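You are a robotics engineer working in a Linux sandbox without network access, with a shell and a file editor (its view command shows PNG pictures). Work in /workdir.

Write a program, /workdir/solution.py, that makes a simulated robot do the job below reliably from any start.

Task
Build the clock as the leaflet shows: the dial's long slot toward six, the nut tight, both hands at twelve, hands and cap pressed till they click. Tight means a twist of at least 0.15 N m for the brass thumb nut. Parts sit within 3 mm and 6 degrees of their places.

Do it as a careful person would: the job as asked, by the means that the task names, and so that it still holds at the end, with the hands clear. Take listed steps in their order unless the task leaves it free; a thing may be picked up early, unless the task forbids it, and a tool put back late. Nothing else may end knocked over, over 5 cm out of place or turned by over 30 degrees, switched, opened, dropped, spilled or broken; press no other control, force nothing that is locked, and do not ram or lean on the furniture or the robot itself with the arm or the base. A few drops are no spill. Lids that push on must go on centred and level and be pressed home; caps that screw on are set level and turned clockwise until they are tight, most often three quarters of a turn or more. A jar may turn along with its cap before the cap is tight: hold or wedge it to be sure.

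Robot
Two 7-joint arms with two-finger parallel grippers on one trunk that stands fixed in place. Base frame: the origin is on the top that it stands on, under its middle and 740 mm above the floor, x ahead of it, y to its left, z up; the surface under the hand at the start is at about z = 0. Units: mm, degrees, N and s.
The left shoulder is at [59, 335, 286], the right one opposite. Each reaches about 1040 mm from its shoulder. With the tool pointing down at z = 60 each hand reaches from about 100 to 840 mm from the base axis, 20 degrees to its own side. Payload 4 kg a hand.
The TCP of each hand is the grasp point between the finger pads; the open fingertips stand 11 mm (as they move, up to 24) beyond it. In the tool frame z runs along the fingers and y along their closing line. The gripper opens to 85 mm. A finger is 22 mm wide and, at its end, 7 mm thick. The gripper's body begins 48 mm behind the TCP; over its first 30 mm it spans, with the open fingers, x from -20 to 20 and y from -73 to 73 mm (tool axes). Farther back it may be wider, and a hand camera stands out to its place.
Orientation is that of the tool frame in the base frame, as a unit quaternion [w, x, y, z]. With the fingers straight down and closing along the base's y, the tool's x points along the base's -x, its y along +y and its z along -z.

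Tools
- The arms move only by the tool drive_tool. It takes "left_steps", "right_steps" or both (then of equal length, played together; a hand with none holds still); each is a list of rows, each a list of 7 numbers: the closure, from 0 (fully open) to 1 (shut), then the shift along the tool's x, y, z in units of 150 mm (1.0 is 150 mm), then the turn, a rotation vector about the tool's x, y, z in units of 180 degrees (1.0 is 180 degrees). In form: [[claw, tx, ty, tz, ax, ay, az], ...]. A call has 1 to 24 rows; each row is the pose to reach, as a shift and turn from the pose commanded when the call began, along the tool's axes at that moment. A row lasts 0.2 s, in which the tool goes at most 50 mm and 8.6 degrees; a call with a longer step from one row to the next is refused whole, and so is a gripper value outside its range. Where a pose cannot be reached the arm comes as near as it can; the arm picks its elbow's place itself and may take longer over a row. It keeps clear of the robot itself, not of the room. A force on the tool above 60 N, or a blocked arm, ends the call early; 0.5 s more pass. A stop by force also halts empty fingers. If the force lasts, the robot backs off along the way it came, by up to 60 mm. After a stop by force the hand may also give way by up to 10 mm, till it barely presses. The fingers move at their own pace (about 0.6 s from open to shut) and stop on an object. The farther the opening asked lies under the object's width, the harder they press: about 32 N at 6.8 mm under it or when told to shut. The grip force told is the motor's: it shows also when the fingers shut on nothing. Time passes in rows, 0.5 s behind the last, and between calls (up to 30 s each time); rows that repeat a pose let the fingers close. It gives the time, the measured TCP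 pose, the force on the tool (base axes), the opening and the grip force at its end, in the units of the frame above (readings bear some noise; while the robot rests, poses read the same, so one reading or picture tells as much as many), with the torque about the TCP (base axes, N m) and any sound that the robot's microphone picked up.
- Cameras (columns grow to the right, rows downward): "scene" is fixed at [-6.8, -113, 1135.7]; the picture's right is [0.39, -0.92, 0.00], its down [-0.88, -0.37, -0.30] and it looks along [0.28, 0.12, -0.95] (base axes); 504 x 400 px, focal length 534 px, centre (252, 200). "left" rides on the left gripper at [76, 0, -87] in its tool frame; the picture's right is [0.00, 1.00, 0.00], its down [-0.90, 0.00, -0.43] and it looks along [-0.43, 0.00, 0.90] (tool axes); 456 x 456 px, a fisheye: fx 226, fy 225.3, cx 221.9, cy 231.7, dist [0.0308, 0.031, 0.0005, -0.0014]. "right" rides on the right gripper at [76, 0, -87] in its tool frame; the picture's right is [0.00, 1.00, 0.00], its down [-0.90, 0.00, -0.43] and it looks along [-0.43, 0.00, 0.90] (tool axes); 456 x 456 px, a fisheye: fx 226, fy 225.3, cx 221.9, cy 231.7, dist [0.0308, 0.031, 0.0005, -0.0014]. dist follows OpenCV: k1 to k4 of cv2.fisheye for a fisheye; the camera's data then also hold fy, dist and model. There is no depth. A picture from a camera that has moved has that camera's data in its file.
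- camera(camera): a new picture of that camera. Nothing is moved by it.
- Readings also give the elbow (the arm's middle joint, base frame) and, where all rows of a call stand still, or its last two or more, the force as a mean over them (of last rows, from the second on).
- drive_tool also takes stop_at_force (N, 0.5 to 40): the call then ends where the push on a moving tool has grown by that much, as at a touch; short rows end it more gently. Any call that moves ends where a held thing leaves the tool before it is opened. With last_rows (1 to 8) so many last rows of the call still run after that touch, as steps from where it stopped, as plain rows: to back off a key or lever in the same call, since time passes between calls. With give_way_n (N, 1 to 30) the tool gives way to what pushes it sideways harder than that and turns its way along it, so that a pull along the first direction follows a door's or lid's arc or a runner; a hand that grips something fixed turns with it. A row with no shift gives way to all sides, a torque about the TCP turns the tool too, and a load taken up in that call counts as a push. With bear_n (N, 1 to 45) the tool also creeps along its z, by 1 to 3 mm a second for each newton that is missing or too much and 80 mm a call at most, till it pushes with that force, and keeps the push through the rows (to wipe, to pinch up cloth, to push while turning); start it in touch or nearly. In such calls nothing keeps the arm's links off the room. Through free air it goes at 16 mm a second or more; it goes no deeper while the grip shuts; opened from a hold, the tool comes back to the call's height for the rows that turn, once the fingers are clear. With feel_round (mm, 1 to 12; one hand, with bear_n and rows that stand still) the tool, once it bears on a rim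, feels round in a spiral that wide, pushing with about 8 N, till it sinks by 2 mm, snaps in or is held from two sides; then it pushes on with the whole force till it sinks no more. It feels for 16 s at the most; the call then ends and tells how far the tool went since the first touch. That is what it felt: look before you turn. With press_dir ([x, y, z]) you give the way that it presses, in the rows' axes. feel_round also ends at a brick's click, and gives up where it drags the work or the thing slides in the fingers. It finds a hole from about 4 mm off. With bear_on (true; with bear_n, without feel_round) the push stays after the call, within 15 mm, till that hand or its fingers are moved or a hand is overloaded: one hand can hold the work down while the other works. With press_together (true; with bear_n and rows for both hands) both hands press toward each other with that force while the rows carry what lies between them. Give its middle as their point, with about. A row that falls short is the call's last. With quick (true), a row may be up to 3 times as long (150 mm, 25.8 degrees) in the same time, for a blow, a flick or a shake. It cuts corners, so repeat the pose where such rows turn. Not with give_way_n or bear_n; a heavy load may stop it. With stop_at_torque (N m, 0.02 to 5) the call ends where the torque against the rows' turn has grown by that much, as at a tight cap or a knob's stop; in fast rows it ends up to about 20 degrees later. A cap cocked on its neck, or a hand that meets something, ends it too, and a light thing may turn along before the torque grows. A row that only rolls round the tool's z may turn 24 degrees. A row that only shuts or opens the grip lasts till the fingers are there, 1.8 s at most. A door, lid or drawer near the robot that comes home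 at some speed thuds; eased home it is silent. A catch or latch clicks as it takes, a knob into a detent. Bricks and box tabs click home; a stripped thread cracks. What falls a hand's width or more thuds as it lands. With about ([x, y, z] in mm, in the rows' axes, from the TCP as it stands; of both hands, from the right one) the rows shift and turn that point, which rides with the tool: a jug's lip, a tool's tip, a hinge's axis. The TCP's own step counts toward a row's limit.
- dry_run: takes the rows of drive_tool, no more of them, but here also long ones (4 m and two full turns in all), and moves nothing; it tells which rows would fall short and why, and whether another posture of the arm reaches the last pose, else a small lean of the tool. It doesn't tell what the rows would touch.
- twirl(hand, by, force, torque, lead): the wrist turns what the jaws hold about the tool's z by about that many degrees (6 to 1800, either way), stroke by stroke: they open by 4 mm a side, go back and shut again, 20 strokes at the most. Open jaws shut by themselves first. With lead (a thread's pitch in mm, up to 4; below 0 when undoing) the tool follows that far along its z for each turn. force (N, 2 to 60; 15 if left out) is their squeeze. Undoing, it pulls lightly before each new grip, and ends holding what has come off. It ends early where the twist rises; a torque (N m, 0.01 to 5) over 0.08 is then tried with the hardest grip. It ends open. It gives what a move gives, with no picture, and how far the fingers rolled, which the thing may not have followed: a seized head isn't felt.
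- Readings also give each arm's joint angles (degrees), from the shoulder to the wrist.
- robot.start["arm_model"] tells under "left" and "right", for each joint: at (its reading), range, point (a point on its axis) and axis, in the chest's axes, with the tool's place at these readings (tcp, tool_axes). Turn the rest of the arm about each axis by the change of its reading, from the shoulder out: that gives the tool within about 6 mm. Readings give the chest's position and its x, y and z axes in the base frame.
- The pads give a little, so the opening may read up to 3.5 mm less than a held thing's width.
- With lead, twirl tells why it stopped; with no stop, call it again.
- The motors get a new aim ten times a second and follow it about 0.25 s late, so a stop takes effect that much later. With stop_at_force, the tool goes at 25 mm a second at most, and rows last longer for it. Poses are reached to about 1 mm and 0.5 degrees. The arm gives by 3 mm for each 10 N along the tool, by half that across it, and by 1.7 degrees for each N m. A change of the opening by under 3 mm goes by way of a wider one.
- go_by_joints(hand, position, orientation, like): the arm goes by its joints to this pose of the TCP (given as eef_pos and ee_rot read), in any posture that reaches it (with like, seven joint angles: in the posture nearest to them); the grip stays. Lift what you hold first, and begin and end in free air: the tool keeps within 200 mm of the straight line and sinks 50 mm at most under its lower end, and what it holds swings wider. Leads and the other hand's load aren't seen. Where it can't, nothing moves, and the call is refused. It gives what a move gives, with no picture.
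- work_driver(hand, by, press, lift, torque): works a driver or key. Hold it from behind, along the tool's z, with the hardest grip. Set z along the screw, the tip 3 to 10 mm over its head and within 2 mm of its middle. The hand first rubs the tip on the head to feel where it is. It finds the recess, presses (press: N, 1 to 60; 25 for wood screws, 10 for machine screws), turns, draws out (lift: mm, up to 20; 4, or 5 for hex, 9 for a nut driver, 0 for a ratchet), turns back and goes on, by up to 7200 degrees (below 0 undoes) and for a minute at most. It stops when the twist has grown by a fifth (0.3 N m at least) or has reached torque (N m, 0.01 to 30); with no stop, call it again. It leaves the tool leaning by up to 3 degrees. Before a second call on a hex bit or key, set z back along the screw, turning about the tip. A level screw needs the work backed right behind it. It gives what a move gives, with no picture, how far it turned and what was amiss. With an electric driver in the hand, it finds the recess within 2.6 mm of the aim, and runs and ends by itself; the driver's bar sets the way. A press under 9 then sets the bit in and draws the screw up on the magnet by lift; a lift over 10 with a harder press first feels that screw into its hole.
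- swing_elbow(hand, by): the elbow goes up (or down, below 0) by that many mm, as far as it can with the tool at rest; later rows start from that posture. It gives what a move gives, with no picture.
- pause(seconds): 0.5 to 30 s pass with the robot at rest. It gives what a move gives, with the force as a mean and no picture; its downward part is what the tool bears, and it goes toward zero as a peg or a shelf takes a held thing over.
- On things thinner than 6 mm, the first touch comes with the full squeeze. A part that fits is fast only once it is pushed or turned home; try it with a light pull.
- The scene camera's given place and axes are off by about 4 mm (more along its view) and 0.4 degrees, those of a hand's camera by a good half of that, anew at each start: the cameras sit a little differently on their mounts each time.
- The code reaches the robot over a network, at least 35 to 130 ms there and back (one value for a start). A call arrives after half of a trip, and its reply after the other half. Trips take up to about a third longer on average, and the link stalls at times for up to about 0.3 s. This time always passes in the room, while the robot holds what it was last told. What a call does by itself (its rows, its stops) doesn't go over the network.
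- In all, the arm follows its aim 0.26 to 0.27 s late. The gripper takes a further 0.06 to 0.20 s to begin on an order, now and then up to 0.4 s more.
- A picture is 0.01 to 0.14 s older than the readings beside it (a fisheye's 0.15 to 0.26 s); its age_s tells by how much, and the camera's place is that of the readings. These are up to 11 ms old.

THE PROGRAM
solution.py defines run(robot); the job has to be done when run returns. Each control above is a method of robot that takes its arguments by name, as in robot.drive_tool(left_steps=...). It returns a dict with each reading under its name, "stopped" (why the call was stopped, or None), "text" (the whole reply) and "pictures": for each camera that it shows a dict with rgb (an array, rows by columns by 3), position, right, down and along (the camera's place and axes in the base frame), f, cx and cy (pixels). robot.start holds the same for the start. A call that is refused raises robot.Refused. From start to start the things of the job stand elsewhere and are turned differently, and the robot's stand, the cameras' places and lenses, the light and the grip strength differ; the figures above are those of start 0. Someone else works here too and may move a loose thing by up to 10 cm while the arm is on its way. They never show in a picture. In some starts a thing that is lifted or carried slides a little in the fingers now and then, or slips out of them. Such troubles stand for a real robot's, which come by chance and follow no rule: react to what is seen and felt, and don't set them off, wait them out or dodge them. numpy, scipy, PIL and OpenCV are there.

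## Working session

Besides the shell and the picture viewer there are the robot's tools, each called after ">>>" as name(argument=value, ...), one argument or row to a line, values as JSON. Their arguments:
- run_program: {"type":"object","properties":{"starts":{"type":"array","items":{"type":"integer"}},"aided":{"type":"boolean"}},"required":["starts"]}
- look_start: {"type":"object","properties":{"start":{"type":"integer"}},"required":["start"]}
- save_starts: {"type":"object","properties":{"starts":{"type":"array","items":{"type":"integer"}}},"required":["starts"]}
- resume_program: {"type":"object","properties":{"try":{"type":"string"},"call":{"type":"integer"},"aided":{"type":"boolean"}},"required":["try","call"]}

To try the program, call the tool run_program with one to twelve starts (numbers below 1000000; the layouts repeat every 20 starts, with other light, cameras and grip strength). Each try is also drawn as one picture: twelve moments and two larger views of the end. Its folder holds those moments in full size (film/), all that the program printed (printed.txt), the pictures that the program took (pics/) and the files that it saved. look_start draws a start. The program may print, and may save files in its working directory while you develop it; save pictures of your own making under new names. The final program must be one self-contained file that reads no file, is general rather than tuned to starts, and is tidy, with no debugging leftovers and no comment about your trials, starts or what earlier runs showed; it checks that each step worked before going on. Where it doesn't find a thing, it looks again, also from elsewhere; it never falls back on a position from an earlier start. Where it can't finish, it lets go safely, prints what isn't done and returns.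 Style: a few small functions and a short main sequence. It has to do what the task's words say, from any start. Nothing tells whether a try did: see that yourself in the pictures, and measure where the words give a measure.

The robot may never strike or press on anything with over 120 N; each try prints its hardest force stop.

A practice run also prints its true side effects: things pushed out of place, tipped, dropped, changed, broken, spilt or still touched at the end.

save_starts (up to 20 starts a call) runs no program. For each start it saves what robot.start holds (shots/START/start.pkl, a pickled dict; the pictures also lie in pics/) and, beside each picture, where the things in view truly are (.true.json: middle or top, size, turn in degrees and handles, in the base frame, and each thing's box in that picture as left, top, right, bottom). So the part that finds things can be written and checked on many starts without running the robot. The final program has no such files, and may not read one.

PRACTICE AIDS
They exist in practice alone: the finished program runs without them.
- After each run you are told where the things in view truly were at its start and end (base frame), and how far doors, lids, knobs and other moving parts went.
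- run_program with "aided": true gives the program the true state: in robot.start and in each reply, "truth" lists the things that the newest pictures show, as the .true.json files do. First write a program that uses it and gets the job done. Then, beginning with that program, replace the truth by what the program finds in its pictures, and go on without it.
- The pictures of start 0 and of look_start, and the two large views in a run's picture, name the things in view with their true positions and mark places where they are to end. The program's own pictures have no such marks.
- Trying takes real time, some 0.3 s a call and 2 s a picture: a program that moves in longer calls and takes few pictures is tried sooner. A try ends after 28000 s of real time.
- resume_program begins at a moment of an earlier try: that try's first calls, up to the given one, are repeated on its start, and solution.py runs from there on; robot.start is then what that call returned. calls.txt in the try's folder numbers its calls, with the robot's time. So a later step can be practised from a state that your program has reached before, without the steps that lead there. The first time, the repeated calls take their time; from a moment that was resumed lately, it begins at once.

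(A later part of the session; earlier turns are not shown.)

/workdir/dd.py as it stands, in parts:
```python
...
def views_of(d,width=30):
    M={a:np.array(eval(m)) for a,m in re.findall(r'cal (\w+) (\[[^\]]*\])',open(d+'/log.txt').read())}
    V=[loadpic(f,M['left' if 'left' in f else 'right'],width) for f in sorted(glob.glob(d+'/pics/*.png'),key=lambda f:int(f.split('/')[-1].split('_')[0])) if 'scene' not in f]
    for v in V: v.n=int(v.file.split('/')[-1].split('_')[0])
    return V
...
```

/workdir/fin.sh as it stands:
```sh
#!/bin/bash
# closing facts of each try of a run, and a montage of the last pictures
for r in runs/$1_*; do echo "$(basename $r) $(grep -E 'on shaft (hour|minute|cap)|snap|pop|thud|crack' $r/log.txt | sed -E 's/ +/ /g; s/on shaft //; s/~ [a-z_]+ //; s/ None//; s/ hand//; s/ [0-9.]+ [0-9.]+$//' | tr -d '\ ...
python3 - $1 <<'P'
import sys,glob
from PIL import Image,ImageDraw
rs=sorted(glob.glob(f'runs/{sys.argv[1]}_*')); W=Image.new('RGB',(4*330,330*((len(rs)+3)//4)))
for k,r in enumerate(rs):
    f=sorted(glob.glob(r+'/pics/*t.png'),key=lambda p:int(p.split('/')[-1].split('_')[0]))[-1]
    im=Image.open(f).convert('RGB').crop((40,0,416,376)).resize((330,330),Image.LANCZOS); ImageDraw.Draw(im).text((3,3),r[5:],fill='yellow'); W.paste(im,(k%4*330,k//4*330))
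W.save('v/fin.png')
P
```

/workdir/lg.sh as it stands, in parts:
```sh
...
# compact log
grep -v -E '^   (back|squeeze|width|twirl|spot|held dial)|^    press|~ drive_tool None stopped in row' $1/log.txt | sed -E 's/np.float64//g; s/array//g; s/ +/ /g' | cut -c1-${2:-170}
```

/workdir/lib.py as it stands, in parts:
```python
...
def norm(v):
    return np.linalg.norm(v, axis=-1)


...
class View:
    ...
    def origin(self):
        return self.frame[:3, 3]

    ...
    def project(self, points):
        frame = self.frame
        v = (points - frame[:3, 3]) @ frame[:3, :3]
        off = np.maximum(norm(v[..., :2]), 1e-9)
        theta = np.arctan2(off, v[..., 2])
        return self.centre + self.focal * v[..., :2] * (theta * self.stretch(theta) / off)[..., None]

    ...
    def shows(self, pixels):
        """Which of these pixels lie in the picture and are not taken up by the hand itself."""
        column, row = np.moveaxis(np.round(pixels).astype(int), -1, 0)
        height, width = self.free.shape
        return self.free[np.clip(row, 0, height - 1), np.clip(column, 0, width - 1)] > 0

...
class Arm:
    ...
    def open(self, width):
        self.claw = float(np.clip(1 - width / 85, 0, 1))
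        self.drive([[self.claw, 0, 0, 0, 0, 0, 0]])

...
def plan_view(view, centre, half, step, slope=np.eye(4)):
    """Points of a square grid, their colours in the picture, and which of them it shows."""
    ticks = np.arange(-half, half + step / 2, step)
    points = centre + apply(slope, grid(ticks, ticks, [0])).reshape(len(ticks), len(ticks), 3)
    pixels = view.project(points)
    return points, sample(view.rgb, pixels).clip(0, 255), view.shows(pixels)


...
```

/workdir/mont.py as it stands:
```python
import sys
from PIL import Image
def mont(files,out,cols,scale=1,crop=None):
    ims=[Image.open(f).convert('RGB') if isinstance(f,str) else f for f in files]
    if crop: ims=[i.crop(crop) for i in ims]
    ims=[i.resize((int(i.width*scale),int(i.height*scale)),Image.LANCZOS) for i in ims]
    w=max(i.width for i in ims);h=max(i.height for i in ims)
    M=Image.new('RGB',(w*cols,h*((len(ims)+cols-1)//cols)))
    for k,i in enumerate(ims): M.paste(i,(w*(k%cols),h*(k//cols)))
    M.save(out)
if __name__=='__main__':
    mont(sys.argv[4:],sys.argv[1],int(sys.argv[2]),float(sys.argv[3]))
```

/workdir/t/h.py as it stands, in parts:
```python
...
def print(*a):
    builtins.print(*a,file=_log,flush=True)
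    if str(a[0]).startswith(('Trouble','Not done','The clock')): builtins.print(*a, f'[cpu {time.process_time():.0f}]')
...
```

>>> run_program(
  starts=[135,117,102,106,108,107,113,112,100],
)

```text
start 135: the program ran to its end; ended at 1955 s after 980 calls; force stops 0; side effects: shirt basket cream was pushed out of place; picture: runs/053_start135/film.png
truly, at the start (base frame, mm): oak clock back middle [364.0, -230.0, 33.0], turned -90.0 degrees; orange glass bead middle [513.0, -40.0, 9.0], turned 64.0 degrees; green glass bead middle [445.0, 227.0, 10.0], turned -81.0 degrees; green glass bead middle [254.0, -74.0, 10.0], turned -102.0 degrees; blue glass bead middle [190.0, 54.0, 10.0], turned -18.0 degrees; green glass bead middle [303.0, 236.0, 10.0], turned 166.0 degrees; green glass bead middle [412.0, -72.0, 10.0], turned 140.0 degrees; blue glass bead middle [463.0, -73.0, 10.0], turned 72.0 degrees; green glass bead middle [52.0, 93.0, 10.0], turned 59.0 degrees; green glass bead middle [490.0, 20.0, 10.0], turned -148.0 degrees; blue glass bead middle [212.0, 197.0, 10.0], turned -13.0 degrees; green glass bead middle [352.0, 165.0, 10.0], turned -31.0 degrees; green glass bead middle [139.0, -259.0, 10.0], turned 82.0 degrees; sand dollar dial middle [413.0, -545.0, 38.0], turned -90.0 degrees; brass thumb nut middle [400.0, -389.0, 12.0], turned -172.0 degrees; short hour hand middle [293.0, -656.0, 10.0], turned -178.0 degrees
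truly, at the end (base frame, mm): oak clock back middle [364.0, -229.0, 33.0], turned -90.0 degrees; orange glass bead middle [451.0, -230.0, 25.0], turned 137.0 degrees; green glass bead middle [265.0, -278.0, 25.0], turned -50.0 degrees; green glass bead middle [302.0, -315.0, 25.0], turned 108.0 degrees; blue glass bead middle [351.0, -328.0, 25.0], turned 12.0 degrees; green glass bead middle [265.0, -179.0, 25.0], turned -29.0 degrees; green glass bead middle [302.0, -142.0, 25.0], turned 155.0 degrees; blue glass bead middle [252.0, -229.0, 25.0], turned 57.0 degrees; green glass bead middle [401.0, -315.0, 25.0], turned 74.0 degrees; green glass bead middle [402.0, -142.0, 25.0], turned -89.0 degrees; blue glass bead middle [352.0, -128.0, 25.0], turned -87.0 degrees; green glass bead middle [438.0, -179.0, 25.0], turned -92.0 degrees; green glass bead middle [438.0, -279.0, 25.0], turned 141.0 degrees; sand dollar dial middle [351.0, -229.0, 36.0], turned -90.0 degrees; brass thumb nut middle [351.0, -229.0, 42.0], turned -180.0 degrees; short hour hand middle [372.0, -229.0, 51.0], turned -91.0 degrees
Trouble: the blue bead is not in the fingers. [cpu 77]
Trouble: the minute hand cannot be grasped where it lies. [cpu 138]
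Trouble: the minute hand cannot be grasped where it lies. [cpu 155]
Trouble: the minute hand cannot be grasped where it lies. [cpu 176]
Trouble: the minute hand cannot be grasped where it lies. [cpu 191]
The clock is built. [cpu 257]

start 117: the program ran to its end; ended at 1625 s after 792 calls; force stops 0; side effects: none; picture: runs/053_start117/film.png
truly, at the start (base frame, mm): oak clock back middle [360.0, -146.0, 33.0], turned 86.0 degrees; orange glass bead middle [193.0, 198.0, 10.0], turned 161.0 degrees; green glass bead middle [437.0, 22.0, 10.0], turned 179.0 degrees; green glass bead middle [300.0, 360.0, 10.0], turned -148.0 degrees; blue glass bead middle [445.0, 89.0, 19.0], turned -90.0 degrees; green glass bead middle [227.0, 24.0, 9.0], turned -26.0 degrees; green glass bead middle [246.0, 353.0, 10.0], turned -173.0 degrees; blue glass bead middle [431.0, 285.0, 10.0], turned 77.0 degrees; green glass bead middle [229.0, 209.0, 10.0], turned -12.0 degrees; green glass bead middle [311.0, 290.0, 10.0], turned -57.0 degrees; blue glass bead middle [79.0, 216.0, 10.0], turned -139.0 degrees; green glass bead middle [188.0, 147.0, 10.0], turned -158.0 degrees; green glass bead middle [187.0, 8.0, 10.0], turned -81.0 degrees; sand dollar dial middle [413.0, -445.0, 38.0], turned -90.0 degrees; brass thumb nut middle [453.0, -354.0, 17.0], turned -155.0 degrees; short hour hand middle [207.0, -539.0, 3.0], turned -92.0 degrees
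truly, at the end (base frame, mm): oak clock back middle [359.0, -147.0, 33.0], turned 86.0 degrees; orange glass bead middle [272.0, -141.0, 25.0], turned 125.0 degrees; green glass bead middle [427.0, -66.0, 25.0], turned 70.0 degrees; green glass bead middle [454.0, -205.0, 25.0], turned -19.0 degrees; blue glass bead middle [471.0, -156.0, 25.0], turned 41.0 degrees; green glass bead middle [315.0, -231.0, 25.0], turned -27.0 degrees; green glass bead middle [415.0, -238.0, 25.0], turned 16.0 degrees; blue glass bead middle [364.0, -248.0, 25.0], turned 45.0 degrees; green glass bead middle [329.0, -58.0, 25.0], turned -76.0 degrees; green glass bead middle [461.0, -106.0, 25.0], turned -136.0 degrees; blue glass bead middle [378.0, -49.0, 25.0], turned -173.0 degrees; green glass bead middle [289.0, -92.0, 25.0], turned 123.0 degrees; green glass bead middle [282.0, -192.0, 25.0], turned -117.0 degrees; sand dollar dial middle [372.0, -148.0, 36.0], turned 86.0 degrees; brass thumb nut middle [371.0, -148.0, 42.0], turned -137.0 degrees; short hour hand middle [350.0, -147.0, 51.0], turned 86.0 degrees
The clock is built. [cpu 169]

start 102: the program ran to its end; ended at 1508 s after 759 calls; force stops 0; side effects: none; picture: runs/053_start102/film.png
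truly, at the start (base frame, mm): oak clock back middle [281.0, -96.0, 33.0], turned 95.0 degrees; orange glass bead middle [117.0, 194.0, 10.0], turned 146.0 degrees; green glass bead middle [313.0, 79.0, 10.0], turned 105.0 degrees; green glass bead middle [240.0, 331.0, 10.0], turned 58.0 degrees; blue glass bead middle [187.0, 78.0, 9.0], turned 173.0 degrees; green glass bead middle [406.0, 87.0, 10.0], turned -146.0 degrees; green glass bead middle [167.0, 146.0, 10.0], turned -88.0 degrees; blue glass bead middle [395.0, 371.0, 10.0], turned 89.0 degrees; green glass bead middle [368.0, 333.0, 10.0], turned -171.0 degrees; green glass bead middle [198.0, 329.0, 10.0], turned -37.0 degrees; blue glass bead middle [324.0, 350.0, 10.0], turned 169.0 degrees; green glass bead middle [165.0, 283.0, 10.0], turned 154.0 degrees; green glass bead middle [365.0, 68.0, 10.0], turned -3.0 degrees; sand dollar dial middle [363.0, -395.0, 38.0], turned -90.0 degrees; brass thumb nut middle [301.0, -296.0, 17.0], turned -28.0 degrees; short hour hand middle [239.0, -445.0, 15.0], turned 93.0 degrees
truly, at the end (base frame, mm): oak clock back middle [279.0, -95.0, 33.0], turned 95.0 degrees; orange glass bead middle [192.0, -102.0, 25.0], turned -164.0 degrees; green glass bead middle [373.0, -37.0, 25.0], turned 50.0 degrees; green glass bead middle [249.0, -184.0, 25.0], turned -177.0 degrees; blue glass bead middle [300.0, -193.0, 25.0], turned 87.0 degrees; green glass bead middle [200.0, -51.0, 25.0], turned -110.0 degrees; green glass bead middle [349.0, -176.0, 25.0], turned 37.0 degrees; blue glass bead middle [283.0, 6.0, 25.0], turned 124.0 degrees; green glass bead middle [333.0, -3.0, 25.0], turned -15.0 degrees; green glass bead middle [209.0, -151.0, 25.0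], turned 59.0 degrees; blue glass bead middle [390.0, -86.0, 25.0], turned 174.0 degrees; green glass bead middle [234.0, -13.0, 25.0], turned 113.0 degrees; green glass bead middle [381.0, -137.0, 25.0], turned -103.0 degrees; sand dollar dial middle [291.0, -94.0, 36.0], turned 94.0 degrees; brass thumb nut middle [291.0, -94.0, 42.0], turned 1.0 degrees; short hour hand middle [270.0, -96.0, 51.0], turned 96.0 degrees
Trouble: the orange bead is not in the fingers. [cpu 47]
The clock is built. [cpu 142]

start 106: the program ran to its end; ended at 810 s after 399 calls; force stops 0; side effects: none; picture: runs/053_start106/film.png
truly, at the start (base frame, mm): oak clock back middle [264.0, -130.0, 33.0], turned -90.0 degrees; orange glass bead middle [97.0, 171.0, 10.0], turned 165.0 degrees; green glass bead middle [347.0, 292.0, 10.0], turned 4.0 degrees; green glass bead middle [88.0, 222.0, 10.0], turned -158.0 degrees; blue glass bead middle [310.0, 25.0, 10.0], turned 37.0 degrees; green glass bead middle [76.0, 52.0, 10.0], turned -1.0 degrees; green glass bead middle [82.0, 102.0, 10.0], turned 142.0 degrees; blue glass bead middle [125.0, 126.0, 10.0], turned -165.0 degrees; green glass bead middle [170.0, 298.0, 10.0], turned 177.0 degrees; green glass bead middle [172.0, 222.0, 19.0], turned 104.0 degrees; blue glass bead middle [93.0, -144.0, 10.0], turned 79.0 degrees; green glass bead middle [-27.0, 224.0, 10.0], turned -145.0 degrees; green glass bead middle [396.0, 152.0, 10.0], turned -177.0 degrees; sand dollar dial middle [313.0, -445.0, 38.0], turned -90.0 degrees; brass thumb nut middle [369.0, -288.0, 11.0], turned 69.0 degrees; short hour hand middle [134.0, -567.0, 3.0], turned -139.0 degrees
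truly, at the end (base frame, mm): oak clock back middle [264.0, -130.0, 33.0], turned -90.0 degrees; orange glass bead middle [97.0, 171.0, 10.0], turned 165.0 degrees; green glass bead middle [347.0, 292.0, 10.0], turned 4.0 degrees; green glass bead middle [88.0, 222.0, 10.0], turned -158.0 degrees; blue glass bead middle [310.0, 25.0, 10.0], turned 37.0 degrees; green glass bead middle [76.0, 52.0, 10.0], turned -1.0 degrees; green glass bead middle [82.0, 102.0, 10.0], turned 142.0 degrees; blue glass bead middle [125.0, 126.0, 10.0], turned -165.0 degrees; green glass bead middle [170.0, 298.0, 10.0], turned 177.0 degrees; green glass bead middle [172.0, 222.0, 19.0], turned 104.0 degrees; blue glass bead middle [93.0, -144.0, 10.0], turned 79.0 degrees; green glass bead middle [-27.0, 224.0, 10.0], turned -145.0 degrees; green glass bead middle [396.0, 152.0, 10.0], turned -177.0 degrees; sand dollar dial middle [251.0, -131.0, 36.0], turned -90.0 degrees; brass thumb nut middle [384.0, -288.0, 5.0], turned 46.0 degrees; short hour hand middle [134.0, -567.0, 3.0], turned -139.0 degrees
Trouble: the nut slipped in the fingers. [cpu 43]
Trouble: the nut cannot be grasped where it lies. [cpu 52]
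Trouble: the nut cannot be grasped where it lies. [cpu 63]
Trouble: the nut cannot be grasped where it lies. [cpu 73]
Trouble: the nut cannot be grasped where it lies. [cpu 88]
Trouble: the nut cannot be grasped where it lies. [cpu 98]
Trouble: the nut cannot be grasped where it lies. [cpu 110]
Not done: the nut on the thread, the nut tight, the orange bead at 12, the blue bead at 3, the blue bead at 6, the blue bead at 9, the green bead at 1, the green bead at 2, the green bead at 4, the green bead at 5, the green bead at 7, the green bead at 8, the green bead at 10, the green bead at 11, the hour hand, the minute hand, the cap. [cpu 110]

start 108: the program ran to its end; ended at 1830 s after 880 calls; force stops 0; side effects: none; picture: runs/053_start108/film.png
truly, at the start (base frame, mm): oak clock back middle [261.0, -144.0, 33.0], turned -93.0 degrees; orange glass bead middle [240.0, 284.0, 9.0], turned 172.0 degrees; green glass bead middle [289.0, 283.0, 10.0], turned -111.0 degrees; green glass bead middle [270.0, 20.0, 9.0], turned -166.0 degrees; blue glass bead middle [406.0, 249.0, 9.0], turned 72.0 degrees; green glass bead middle [129.0, 226.0, 10.0], turned -9.0 degrees; green glass bead middle [-17.0, 175.0, 10.0], turned -58.0 degrees; blue glass bead middle [202.0, 21.0, 9.0], turned 170.0 degrees; green glass bead middle [275.0, 331.0, 10.0], turned 162.0 degrees; green glass bead middle [79.0, 72.0, 10.0], turned 172.0 degrees; blue glass bead middle [178.0, 337.0, 10.0], turned 9.0 degrees; green glass bead middle [155.0, 289.0, 10.0], turned 178.0 degrees; green glass bead middle [106.0, 17.0, 10.0], turned 3.0 degrees; sand dollar dial middle [313.0, -445.0, 38.0], turned -90.0 degrees; brass thumb nut middle [307.0, -353.0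, 17.0], turned -4.0 degrees; short hour hand middle [196.0, -580.0, 3.0], turned -61.0 degrees
truly, at the end (base frame, mm): oak clock back middle [262.0, -146.0, 33.0], turned -93.0 degrees; orange glass bead middle [349.0, -150.0, 25.0], turned 7.0 degrees; green glass bead middle [194.0, -228.0, 25.0], turned 5.0 degrees; green glass bead middle [304.0, -62.0, 25.0], turned 176.0 degrees; blue glass bead middle [256.0, -45.0, 25.0], turned 24.0 degrees; green glass bead middle [205.0, -56.0, 25.0], turned -57.0 degrees; green glass bead middle [339.0, -101.0, 25.0], turned 164.0 degrees; blue glass bead middle [149.0, -139.0, 25.0], turned 31.0 degrees; green glass bead middle [160.0, -190.0, 25.0], turned -156.0 degrees; green glass bead middle [334.0, -200.0, 25.0], turned -117.0 degrees; blue glass bead middle [245.0, -244.0, 25.0], turned 107.0 degrees; green glass bead middle [167.0, -90.0, 25.0], turned -111.0 degrees; green glass bead middle [295.0, -234.0, 25.0], turned -44.0 degrees; sand dollar dial middle [249.0, -145.0, 36.0], turned -94.0 degrees; brass thumb nut middle [250.0, -145.0, 42.0], turned -131.0 degrees; short hour hand middle [271.0, -146.0, 51.0], turned -93.0 degrees
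Trouble: the right hand cannot get there. [cpu 150]
The clock is built. [cpu 215]

start 107: the program ran to its end; ended at 1355 s after 708 calls; force stops 0; side effects: none; picture: runs/053_start107/film.png
truly, at the start (base frame, mm): oak clock back middle [364.0, -180.0, 33.0], turned -90.0 degrees; orange glass bead middle [399.0, 226.0, 10.0], turned -86.0 degrees; green glass bead middle [494.0, 242.0, 10.0], turned -143.0 degrees; green glass bead middle [453.0, 278.0, 10.0], turned 84.0 degrees; blue glass bead middle [202.0, -20.0, 10.0], turned -146.0 degrees; green glass bead middle [183.0, -169.0, 10.0], turned -50.0 degrees; green glass bead middle [309.0, -32.0, 10.0], turned -99.0 degrees; blue glass bead middle [254.0, 214.0, 10.0], turned -176.0 degrees; green glass bead middle [245.0, -21.0, 10.0], turned -105.0 degrees; green glass bead middle [188.0, 58.0, 10.0], turned 102.0 degrees; blue glass bead middle [362.0, 289.0, 10.0], turned 75.0 degrees; green glass bead middle [286.0, 252.0, 10.0], turned -129.0 degrees; green glass bead middle [183.0, -85.0, 10.0], turned 84.0 degrees; sand dollar dial middle [413.0, -495.0, 38.0], turned -90.0 degrees; brass thumb nut middle [472.0, -376.0, 17.0], turned -45.0 degrees; short hour hand middle [308.0, -595.0, 15.0], turned 180.0 degrees
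truly, at the end (base frame, mm): oak clock back middle [363.0, -180.0, 33.0], turned -90.0 degrees; orange glass bead middle [451.0, -180.0, 25.0], turned -175.0 degrees; green glass bead middle [300.0, -94.0, 25.0], turned -24.0 degrees; green glass bead middle [264.0, -129.0, 25.0], turned 7.0 degrees; blue glass bead middle [251.0, -180.0, 25.0], turned -175.0 degrees; green glass bead middle [301.0, -267.0, 25.0], turned 40.0 degrees; green glass bead middle [437.0, -229.0, 25.0], turned 127.0 degrees; blue glass bead middle [350.0, -80.0, 25.0], turned 168.0 degrees; green glass bead middle [400.0, -267.0, 25.0], turned -60.0 degrees; green glass bead middle [437.0, -131.0, 25.0], turned 146.0 degrees; blue glass bead middle [350.0, -279.0, 25.0], turned 45.0 degrees; green glass bead middle [400.0, -93.0, 25.0], turned -84.0 degrees; green glass bead middle [264.0, -229.0, 25.0], turned 144.0 degrees; sand dollar dial middle [350.0, -181.0, 36.0], turned -92.0 degrees; brass thumb nut middle [350.0, -180.0, 42.0], turned -22.0 degrees; short hour hand middle [371.0, -180.0, 51.0], turned -90.0 degrees
The clock is built. [cpu 137]

start 113: the program ran to its end; ended at 1323 s after 660 calls; force stops 0; side effects: none; picture: runs/053_start113/film.png
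truly, at the start (base frame, mm): oak clock back middle [364.0, -130.0, 33.0], turned -90.0 degrees; orange glass bead middle [196.0, 101.0, 10.0], turned 31.0 degrees; green glass bead middle [428.0, 287.0, 10.0], turned -39.0 degrees; green glass bead middle [297.0, 21.0, 10.0], turned 76.0 degrees; blue glass bead middle [178.0, -65.0, 10.0], turned -172.0 degrees; green glass bead middle [185.0, 49.0, 10.0], turned -157.0 degrees; green glass bead middle [187.0, 191.0, 10.0], turned -127.0 degrees; blue glass bead middle [151.0, 121.0, 10.0], turned -113.0 degrees; green glass bead middle [189.0, -3.0, 10.0], turned -86.0 degrees; green glass bead middle [491.0, 213.0, 10.0], turned -65.0 degrees; blue glass bead middle [237.0, 41.0, 10.0], turned -48.0 degrees; green glass bead middle [344.0, 281.0, 10.0], turned -157.0 degrees; green glass bead middle [206.0, 244.0, 10.0], turned 77.0 degrees; sand dollar dial middle [413.0, -445.0, 38.0], turned -90.0 degrees; brass thumb nut middle [478.0, -335.0, 17.0], turned -3.0 degrees; short hour hand middle [283.0, -528.0, 15.0], turned 148.0 degrees
truly, at the end (base frame, mm): oak clock back middle [363.0, -130.0, 33.0], turned -90.0 degrees; orange glass bead middle [451.0, -131.0, 25.0], turned 150.0 degrees; green glass bead middle [438.0, -80.0, 25.0], turned -130.0 degrees; green glass bead middle [400.0, -216.0, 25.0], turned 60.0 degrees; blue glass bead middle [251.0, -130.0, 25.0], turned 127.0 degrees; green glass bead middle [265.0, -80.0, 25.0], turned 23.0 degrees; green glass bead middle [264.0, -179.0, 25.0], turned 23.0 degrees; blue glass bead middle [350.0, -230.0, 25.0], turned 157.0 degrees; green glass bead middle [301.0, -44.0, 25.0], turned -116.0 degrees; green glass bead middle [401.0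, -44.0, 25.0], turned -6.0 degrees; blue glass bead middle [352.0, -30.0, 25.0], turned 176.0 degrees; green glass bead middle [300.0, -216.0, 25.0], turned 173.0 degrees; green glass bead middle [437.0, -181.0, 25.0], turned 31.0 degrees; sand dollar dial middle [350.0, -130.0, 36.0], turned -91.0 degrees; brass thumb nut middle [351.0, -130.0, 42.0], turned 8.0 degrees; short hour hand middle [372.0, -130.0, 51.0], turned -90.0 degrees
The clock is built. [cpu 110]

start 112: the program ran to its end; ended at 1401 s after 681 calls; force stops 0; side effects: none; picture: runs/053_start112/film.png
truly, at the start (base frame, mm): oak clock back middle [367.0, -25.0, 33.0], turned -90.0 degrees; orange glass bead middle [237.0, 141.0, 10.0], turned 28.0 degrees; green glass bead middle [492.0, 232.0, 10.0], turned -75.0 degrees; green glass bead middle [271.0, 189.0, 19.0], turned -90.0 degrees; blue glass bead middle [261.0, 374.0, 10.0], turned 150.0 degrees; green glass bead middle [190.0, 36.0, 10.0], turned -173.0 degrees; green glass bead middle [188.0, 116.0, 10.0], turned 144.0 degrees; blue glass bead middle [202.0, 335.0, 10.0], turned 88.0 degrees; green glass bead middle [331.0, 395.0, 10.0], turned 177.0 degrees; green glass bead middle [391.0, 381.0, 10.0], turned -139.0 degrees; blue glass bead middle [176.0, 210.0, 10.0], turned 74.0 degrees; green glass bead middle [192.0, 262.0, 10.0], turned 126.0 degrees; green glass bead middle [147.0, -82.0, 10.0], turned -90.0 degrees; sand dollar dial middle [413.0, -345.0, 38.0], turned -90.0 degrees; brass thumb nut middle [400.0, -189.0, 12.0], turned -172.0 degrees; short hour hand middle [351.0, -478.0, 3.0], turned 68.0 degrees
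truly, at the end (base frame, mm): oak clock back middle [367.0, -26.0, 33.0], turned -90.0 degrees; orange glass bead middle [455.0, -27.0, 25.0], turned 132.0 degrees; green glass bead middle [268.0, 24.0, 25.0], turned 76.0 degrees; green glass bead middle [305.0, -112.0, 25.0], turned 30.0 degrees; blue glass bead middle [254.0, -27.0, 25.0], turned 97.0 degrees; green glass bead middle [440.0, -77.0, 25.0], turned -174.0 degrees; green glass bead middle [441.0, 23.0, 25.0], turned -35.0 degrees; blue glass bead middle [356.0, 73.0, 25.0], turned 162.0 degrees; green glass bead middle [404.0, -114.0, 25.0], turned 87.0 degrees; green glass bead middle [268.0, -77.0, 25.0], turned 1.0 degrees; blue glass bead middle [354.0, -126.0, 25.0], turned -2.0 degrees; green glass bead middle [405.0, 59.0, 25.0], turned 22.0 degrees; green glass bead middle [305.0, 60.0, 25.0], turned -105.0 degrees; sand dollar dial middle [354.0, -27.0, 36.0], turned -90.0 degrees; brass thumb nut middle [355.0, -26.0, 42.0], turned 39.0 degrees; short hour hand middle [376.0, -27.0, 51.0], turned -91.0 degrees
Trouble: the blue bead is not in the fingers. [cpu 66]
The clock is built. [cpu 137]

start 100: the program ran to its end; ended at 1378 s after 695 calls; force stops 0; side effects: none; picture: runs/053_start100/film.png
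truly, at the start (base frame, mm): oak clock back middle [266.0, -74.0, 33.0], turned -98.0 degrees; orange glass bead middle [374.0, 392.0, 10.0], turned -69.0 degrees; green glass bead middle [417.0, 334.0, 10.0], turned 152.0 degrees; green glass bead middle [120.0, 146.0, 10.0], turned 112.0 degrees; blue glass bead middle [445.0, 139.0, 19.0], turned -90.0 degrees; green glass bead middle [209.0, 229.0, 10.0], turned 162.0 degrees; green glass bead middle [486.0, 57.0, 10.0], turned 160.0 degrees; blue glass bead middle [387.0, 271.0, 19.0], turned -90.0 degrees; green glass bead middle [208.0, 138.0, 10.0], turned 48.0 degrees; green glass bead middle [307.0, 329.0, 10.0], turned -13.0 degrees; blue glass bead middle [193.0, 288.0, 10.0], turned 42.0 degrees; green glass bead middle [247.0, 332.0, 10.0], turned 88.0 degrees; green glass bead middle [288.0, 391.0, 10.0], turned 4.0 degrees; sand dollar dial middle [413.0, -395.0, 38.0], turned -90.0 degrees; brass thumb nut middle [429.0, -253.0, 17.0], turned 113.0 degrees; short hour hand middle [363.0, -539.0, 3.0], turned 39.0 degrees
truly, at the end (base frame, mm): oak clock back middle [266.0, -76.0, 33.0], turned -98.0 degrees; orange glass bead middle [352.0, -89.0, 25.0], turned -153.0 degrees; green glass bead middle [346.0, -38.0, 25.0], turned -97.0 degrees; green glass bead middle [176.0, -12.0, 25.0], turned -16.0 degrees; blue glass bead middle [155.0, -59.0, 25.0], turned 97.0 degrees; green glass bead middle [161.0, -110.0, 25.0], turned 153.0 degrees; green glass bead middle [315.0, 4.0, 25.0], turned -149.0 degrees; blue glass bead middle [239.0, -173.0, 25.0], turned -173.0 degrees; green glass bead middle [217.0, 19.0, 25.0], turned -4.0 degrees; green glass bead middle [191.0, -152.0, 25.0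], turned 99.0 degrees; blue glass bead middle [268.0, 25.0, 25.0], turned 20.0 degrees; green glass bead middle [332.0, -136.0, 25.0], turned -55.0 degrees; green glass bead middle [290.0, -167.0, 25.0], turned -80.0 degrees; sand dollar dial middle [253.0, -75.0, 36.0], turned -98.0 degrees; brass thumb nut middle [254.0, -74.0, 42.0], turned 164.0 degrees; short hour hand middle [274.0, -77.0, 51.0], turned -99.0 degrees
Trouble: the blue bead is not in the fingers. [cpu 46]
The clock is built. [cpu 110]
```

```bash
cd /workdir; ls runs/053_start106/pics | wc -l; mkdir -p data && cp -r runs/053_start106 runs/053_start135 data/ ; ./fin.sh 053 | cut -c1-260; awk '/== done the long slot/{f=1} f{print}' runs/053_start106/log.txt | sed 's/np.float64//g;s/array//g' | cut -c1-200
```

```text
236
== done the long slot toward six 217.1
   saw nut right [ 370. -289.   10.] (([ 368.6, -291.1,    8. ]), (45.0)) [(0.0, 0.59, 0.74), (45.0, 0.95, 0.81), (12.0, 0.61, 0.76), (12.0, 0.6, 0.75)]
   pick left lean 14.0 yaw 79.0 cost 11.1
   width 22.7 23.2
     ~ drive_tool None stopped in row 3 (left hand): the held thing left the tool; the comman
Trouble: the nut slipped in the fingers.
   back [ 251.8 -130.1] 0.1 0.88
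   on shaft nut [-0.4 -0.6 52.2] 0.0 0.27 -0.03
   saw nut right [ 384. -288.   10.] (([ 383.3, -286.9,    0.3]), (0.0)) [(0.0, 0.8, 0.72), (33.0, 0.58, 0.83), (30.0, 0.57, 0.82), (4.0, 0.8, 0.82)]
Trouble: the nut cannot be grasped where it lies.
   back [ 251.7 -130.3] 0.1 0.74
   on shaft nut [ 1.4 -2.5 51.9] -0.0 0.26 -0.04
   saw nut right [ 382. -290.   10.] (([ 383.5, -287.9,    1.2]), (0.0)) [(0.0, 0.87, 0.77), (49.0, 0.66, 0.83), (34.0, 0.6, 0.83), (4.0, 0.85, 0.82)]
Trouble: the nut cannot be grasped where it lies.
   back [ 251.6 -130.1] 0.2 0.68
   on shaft nut [ 2.7  0.3 50.1] 0.0 0.26 -0.03
   saw nut right [ 382. -290.   10.] (([ 383.4, -287.7,    1.6]), (0.0)) [(0.0, 0.84, 0.72), (27.0, 0.55, 0.83), (33.0, 0.55, 0.82), (2.0, 0.83, 0.81)]
Trouble: the nut cannot be grasped where it lies.
   back [ 251.2 -130.2] 0.1 0.89
   on shaft nut [ 1.1 -2.2 52.4] -0.0 0.27 -0.02
   saw nut right [ 383. -289.   10.] (([ 383.6, -287.5,    0.5]), (0.0)) [(0.0, 0.86, 0.76), (34.0, 0.55, 0.82), (4.0, 0.86, 0.82), (48.0, 0.55, 0.81)]
Trouble: the nut cannot be grasped where it lies.
   back [ 251.  -130.3] 0.2 0.92
   on shaft nut [-1.4  3.1 51.9] -0.0 0.27 -0.02
   saw nut right [ 383. -286.   10.] (([ 383.5, -287.8,    1.9]), (0.0)) [(0.0, 0.84, 0.73), (32.0, 0.55, 0.81), (6.0, 0.81, 0.8), (35.0, 0.53, 0.8)]
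Trouble: the nut cannot be grasped where it lies.
   back [ 251.7 -129.9] 0.2 0.67
   on shaft nut [ 0.7 -2.1 51.1] -0.0 0.26 -0.03
   saw nut right [ 380. -287.   10.] (([ 383.7, -288. ,    1.8]), (0.0)) [(0.0, 0.84, 0.71), (30.0, 0.56, 0.82), (31.0, 0.63, 0.81), (34.0, 0.52, 0.8)]
Trouble: the nut cannot be grasped where it lies.
Not done: the nut on the thread, the nut tight, the orange bead at 12, the blue bead at 3, the blue bead at 6, the blue bead at 9, the green bead at 1, the green bead at 2, the green bead at 4, the grbash: ./fin.sh: Permission denied
```

```bash
cd /workdir && awk '/== done the hour hand/{f=1} f{print}' runs/053_start135/log.txt | grep -v "press\|lower" | sed 's/np.float64//g;s/array//g' | cut -c1-200; cat runs/053_start135/printed.txt | tail -5; grep -n "~" runs/053_start135/log.txt | cut -c1-120
```

```text
== done the hour hand 1394.1
   saw minute hand right [ 190. -441.   10.] (([ 207.5, -459.1,    0.2]), (0.0)) [(0.0, 0.98, 0.85)]
   faces 0.94 0.6 0.0 [(1.0), (1.0)]
Trouble: the minute hand cannot be grasped where it lies.
   back [ 352.1 -230.5] -0.3 0.82
   on shaft minute hand [-0.3  0.1 49. ] 2.2 0.54 0.26
   saw minute hand right [ 188. -443.   10.] (([ 207.5, -459.6,    0.5]), (0.0)) [(0.0, 0.98, 0.85)]
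   faces 0.88 0.46 0.0 [(2.0), (2.0)]
Trouble: the minute hand cannot be grasped where it lies.
   back [ 351.7 -229.8] -0.1 0.86
   on shaft minute hand [ 0.   0.2 48.2] 1.5 0.54 0.27
   saw minute hand right [ 190. -441.   10.] (([ 207.4, -459.2,    0.9]), (0.0)) [(0.0, 0.98, 0.83)]
   faces 0.99 0.66 0.0 [(2.0), (2.0)]
Trouble: the minute hand cannot be grasped where it lies.
   back [ 351.6 -230.1] -0.2 0.84
   on shaft minute hand [ 0.  -0.2 48.2] -3.2 0.43 0.29
   saw minute hand right [ 188. -442.   10.] (([ 207. , -459.2,   -0.2]), (0.0)) [(0.0, 0.97, 0.85)]
   faces 0.99 0.55 0.0 [(2.0), (2.0)]
Trouble: the minute hand cannot be grasped where it lies.
   back [ 351.4 -229.9] -0.2 0.91
   on shaft minute hand [-0.   0.1 48.5] 1.7 0.5 0.29
   saw minute hand right [ 187. -444.   10.] (([ 207. , -459.1,   -2.3]), (0.0)) [(0.0, 0.9, 0.84)]
   faces 0.98 0.71 0.0 [(2.0), (2.0)]
   pick right lean 15.0 yaw 150.0 cost 11.8
   width 15.5 16.0
     ~ go_by_joints None stopped (right hand): the held thing left the tool; the commanded pose
   down right [410.  260.    1.5] tilt 0.0 lean 15.0
   saw minute hand left [398. 281.   8.] None []
   saw minute hand right [ 189. -438.   10.] None [(0.0, 0.44, 0.4), (93.0, 0.62, 0.46), (87.0, 0.54, 0.44), (40.0, 0.48, 0.41)]
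   saw minute hand right [ 227. -432.   10.] (([ 254.6, -434.8,   19.4]), (87.0)) [(0.0, 0.44, 0.67), (87.0, 0.81, 0.73), (43.0, 0.46, 0.69), (159.0, 0.47, 0.68)]
   pick right lean 20.0 yaw -1.0 cost 13.7
   width 6.4 6.4
   down right [388.8 258.1  10.7] tilt 45.0 lean 48.0
   saw minute hand left [372. 275.   8.] (([389.4, 258.5,   0.8]), (0.0)) [(0.0, 0.97, 0.87)]
   faces 0.88 0.71 0.0 [(1.0), (1.0)]
   pick left lean 0.0 yaw -23.0 cost 1.1
   width 15.9 16.0
   back [ 352.  -229.1] -0.3 0.89
   held minute hand [ 0.9  0.1 -0. ] [-0.   0.  -0.1] 0.93
     ~ drive_tool snap None
   back [ 350.6 -229.8] -0.2 0.73
   on shaft minute hand [ 0.1  0.1 56.9] -0.1 0.83 0.74
== done the minute hand 1887.5
   saw cap right [ 131. -456.   10.] (([ 125.8, -458.3,    0.4]), (0.0)) [(0.0, 1.0, 0.81)]
   pick right lean 24.0 yaw -60.0 cost 7.6
   width 13.7 13.8
   back [ 351.4 -230. ] -0.2 0.93
   held cap [0.9 0.7 1. ] [-0.  0. -0.] 0.87
     ~ drive_tool None stopped in row 11 (right hand): the force on the tool changed by as mu
     ~ drive_tool None stopped in row 9 (right hand): the force on the tool changed by as muc
     ~ drive_tool None stopped in row 12 (right hand): the force on the tool changed by as mu
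     ~ drive_tool snap None
   back [ 350.7 -229.6] -0.1 0.69
   on shaft cap [ 1.1  0.4 57.9] -0.0 0.72 0.56
== done the cap 1949.0
The clock is built.
Trouble: the minute hand cannot be grasped where it lies. [cpu 138]
Trouble: the minute hand cannot be grasped where it lies. [cpu 155]
Trouble: the minute hand cannot be grasped where it lies. [cpu 176]
Trouble: the minute hand cannot be grasped where it lies. [cpu 191]
The clock is built. [cpu 257]
45:     ~ drive_tool None stopped in row 13 (right hand): the force on the tool changed by as mu
58:     ~ twirl None the twist at the wrist rose to the torque asked for
65:     ~ drive_tool None stopped in row 15 (left hand): the force on the tool changed by as muc
222:     ~ drive_tool None stopped in row 16 (right hand): the force on the tool changed by as mu
224:     ~ drive_tool None stopped in row 6 (right hand): the force on the tool changed by as muc
226:     ~ drive_tool None stopped in row 4 (right hand): the force on the tool changed by as muc
228:     ~ drive_tool None stopped in row 14 (right hand): the force on the tool changed by as mu
230:     ~ drive_tool None stopped in row 8 (right hand): the force on the tool changed by as muc
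232:     ~ drive_tool None stopped in row 7 (right hand): the force on the tool changed by as muc
234:     ~ drive_tool None stopped in row 7 (right hand): the force on the tool changed by as muc
236:     ~ drive_tool None stopped in row 9 (right hand): the force on the tool changed by as muc
238:     ~ drive_tool None stopped in row 8 (right hand): the force on the tool changed by as muc
240:     ~ drive_tool None stopped in row 6 (right hand): the force on the tool changed by as muc
242:     ~ drive_tool None stopped in row 9 (right hand): the force on the tool changed by as muc
244:     ~ drive_tool None stopped in row 6 (right hand): the force on the tool changed by as muc
246:     ~ drive_tool None stopped in row 13 (right hand): the force on the tool changed by as mu
248:     ~ drive_tool None stopped in row 12 (right hand): the force on the tool changed by as mu
256:     ~ drive_tool snap None
285:     ~ go_by_joints None stopped (right hand): the held thing left the tool; the commanded pose
312:     ~ drive_tool snap None
322:     ~ drive_tool None stopped in row 11 (right hand): the force on the tool changed by as mu
324:     ~ drive_tool None stopped in row 9 (right hand): the force on the tool changed by as muc
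326:     ~ drive_tool None stopped in row 12 (right hand): the force on the tool changed by as mu
338:     ~ drive_tool snap None
```

```bash
cd /workdir && bash fin.sh 053 | cut -c1-260; ls runs/053_start106/pics | grep png | sort -n | tail -3; python3 mont.py v/a.png 3 1 $(ls runs/053_start106/pics/*.png | sort -t/ -k4 -n | tail -2) runs/053_start106/pics/000_scene.png
```

```text
053_start100  snap hour [ 0.4 -0.1 47.2] 0.1 snap minute [ 0.2 0.3 53.5] -0.0 snap cap [ 0.2 0.2 61.2] 0.0
053_start102  snap hour [-0.4 -0.3 48.3] 1.0 snap minute [ 0. -0.2 53.7] -0.2 snap cap [ 0.1 -0.6 61.2] -0.0
053_start106 
053_start107  snap hour [ 0.4 -0.2 47. ] 0.1 snap minute [ 0.6 0. 55. ] -0.1 snap cap [ 0.1 -0.4 61.8] -0.0
053_start108  snap hour [-0.3 0.1 48.1] 0.3 snap minute [ 0.1 0.3 53.8] -0.1 snap cap [ 0.4 0.4 61.3] -0.0
053_start112  snap hour [ 0.2 0.3 47.7] -0.3 snap minute [ 0.3 0. 54. ] -0.3 snap cap [ 0.4 0.2 61.7] -0.0
053_start113  snap hour [ 0.3 0.3 47.8] -0.1 snap minute [ 0.3 0.2 54.6] -0.1 snap cap [ 0.3 -0.2 61.5] 0.0
053_start117  snap hour [-0. -0.3 48.4] 0.1 snap minute [ 0.8 0.2 55.2] 0.0 snap cap [ 0.2 -0.2 61.1] -0.0
053_start135  snap hour [-0.2 -0.5 48.7] -0.7 minute [-0.3 0.1 49. ] 2.2 minute [ 0. 0.2 48.2] 1.5 minute [ 0. -0.2 48.2] -3.2 minute [-0. 0.1 48.5] 1.7 snap minute [ 0.1 0.1 56.9] -0.1 snap cap [ 1.1 0.4 57.9] -0.0
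435_left.png
440_right.png
443_right.png
```

View /workdir/v/a.png

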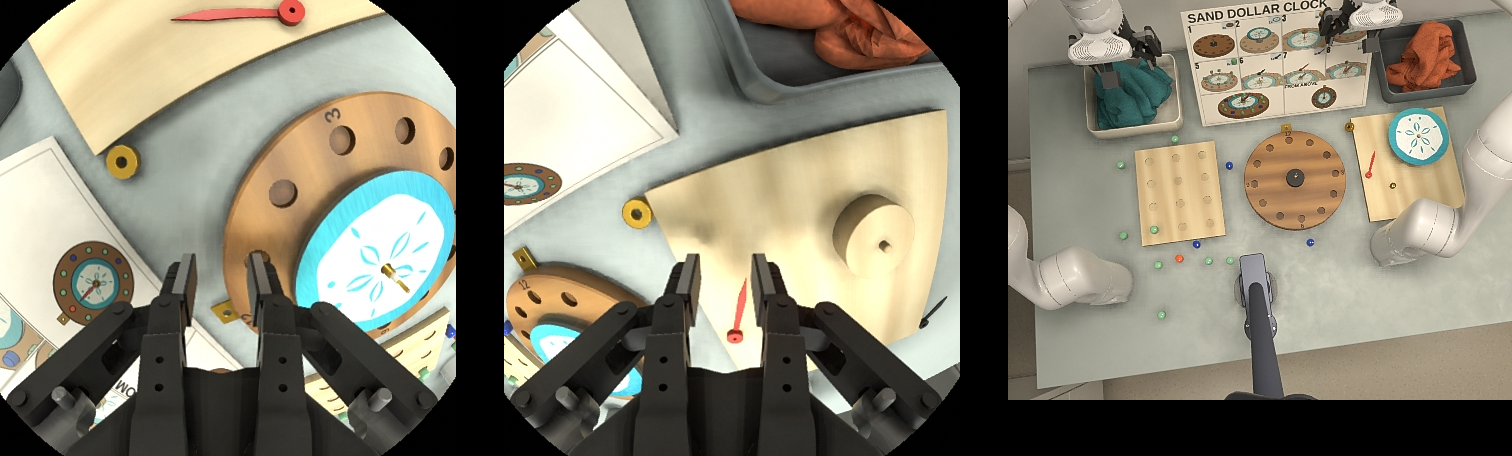

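View /workdir/runs/053_start135/film.png

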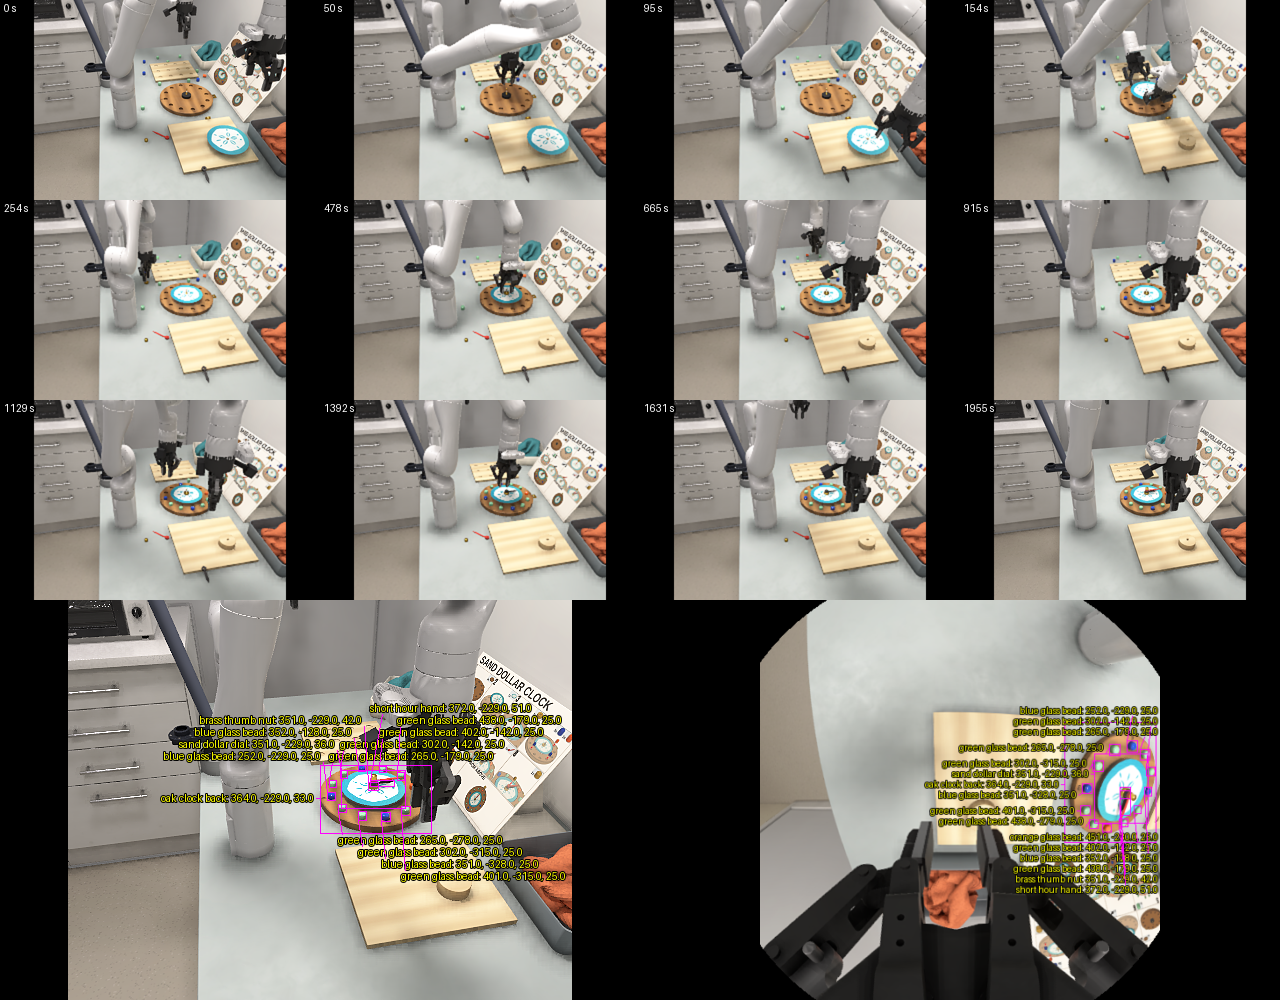

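```bash
cd /workdir && cat > t/p1.py <<'EOF'
import sys; sys.path.insert(0,'.')
from dd import *
from PIL import Image, ImageDraw
from mont import mont
d=sys.argv[1]; c=np.array(eval(sys.argv[2]),float)
calls={int(l.split()[0]):(float(l.split()[1]),l.split()[3]) for l in open(d+'/calls.txt') if l[0].isdigit()}
C=[n for n in sorted(calls) if calls[n][1]=='camera']
V=[v for v in views_of(d,30) if v.n>0]
ims=[]
for v,n in zip(V,C):
    if norm((v.origin-c)[:2])<260 and v.origin[2]>150 and v.shows(v.project(c)):
        p,rgb,sh=plan_view(v,c,170,1.6); im=Image.fromarray((rgb*sh[...,None]).astype(np.uint8)[::-1,::-1]); ImageDraw.Draw(im).text((2,2),f'{n} {calls[n][0]:.0f}s',fill='yellow'); ims.append(im)
print(len(ims)); k=np.unique(np.linspace(0,len(ims)-1,min(len(ims),18)).round().astype(int))
mont([ims[i] for i in k],'v/a.png',6)
EOF
python3 t/p1.py runs/053_start135 "(560,300,65)"
```

```text
6
```

View /workdir/v/a.png

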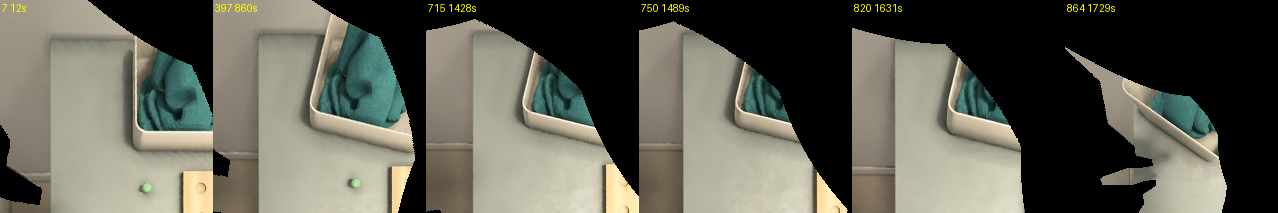

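```bash
cd /workdir && ls runs/053_start135/pics/*.png | sort -t/ -k4 -n | head -8; python3 mont.py v/a.png 3 1 runs/053_start135/pics/000_scene.png $(ls runs/053_start135/pics/*_left.png | sort -t/ -k4 -n | sed -n '1p;3p;5p'); awk '/== done the nut tight/{f=1} f{print} /== done the blue bead at 6/{exit}' runs/053_start135/log.txt | sed 's/np.float64//g;s/array//g' | grep -v "lower\|back \[" | cut -c1-200; grep -n "legs\|REFUSED" runs/053_start135/log.txt | cut -c1-170
```

```text
runs/053_start135/pics/000_left.png
runs/053_start135/pics/000_right.png
runs/053_start135/pics/000_scene.png
runs/053_start135/pics/006_left.png
runs/053_start135/pics/009_left.png
runs/053_start135/pics/012_left.png
runs/053_start135/pics/014_left.png
runs/053_start135/pics/019_right.png
== done the nut tight 604.7
   saw orange bead right [512. -41.  10.] (([504.1, -38.2,   9.9]), (90.0)) [(0.0, 0.41, 0.68), (90.0, 0.82, 0.85), (85.0, 0.68, 0.8), (95.0, 0.43, 0.76)]
   ends [0.79, 0.76] [(2.0), (1.0)]
   pick right lean 22.0 yaw 159.0 cost 37.8
   width 17.5 17.6
   down right [360.6 261.1  10.3] tilt 88.0 lean 22.0
   saw orange bead left [370. 260.   8.] (([361.3, 259.9,   8.5]), (86.0)) [(0.0, 0.41, 0.69), (86.0, 0.82, 0.77), (83.0, 0.73, 0.74), (67.0, 0.61, 0.7)]
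   ends [0.9, 0.68] [(1.0), (0.0)]
   pick left lean 33.0 yaw -6.0 cost 13.3
   width 17.6 17.6
   down left [369.8 258.    5.7] tilt 12.0 lean 43.0
   saw orange bead left [370. 260.   8.] (([371.7, 256.6,   0.5]), (0.0)) [(0.0, 0.96, 0.82)]
   pick right lean 0.0 yaw 105.0 cost 4.3
   width 18.1 17.6
   held orange bead [-1.3 -0.  -0. ] [ 0.  0. -0.] 0.72
   socket 0 [ 0. -0.] 0.74 0.97
== done the orange bead at 12 744.9
   saw blue bead right [190.  54.  10.] (([189.7,  53.4,   1.6]), (0.0)) [(0.0, 0.96, 0.84)]
   pick right lean 0.0 yaw -120.0 cost 5.8
   width 17.6 17.6
   held blue bead [-0.5  1.  -0. ] [-0.  0.  0.] 0.97
   socket 3 [-0.4  0.8] 0.69 0.93
== done the blue bead at 3 780.5
   saw blue bead right [462. -76.  10.] (([464.1, -74. ,   0.5]), (0.0)) [(0.0, 0.86, 0.79), (178.0, 0.84, 0.76), (31.0, 0.62, 0.76), (55.0, 0.69, 0.75)]
   pick left lean 0.0 yaw -0.0 cost 6.9
   width 17.4 17.6
   held blue bead [0.9 0.3 0. ] [ 0. -0. -0.] 0.94
   socket 6 [-0.2  0.3] 0.76 0.83
== done the blue bead at 6 818.3
```

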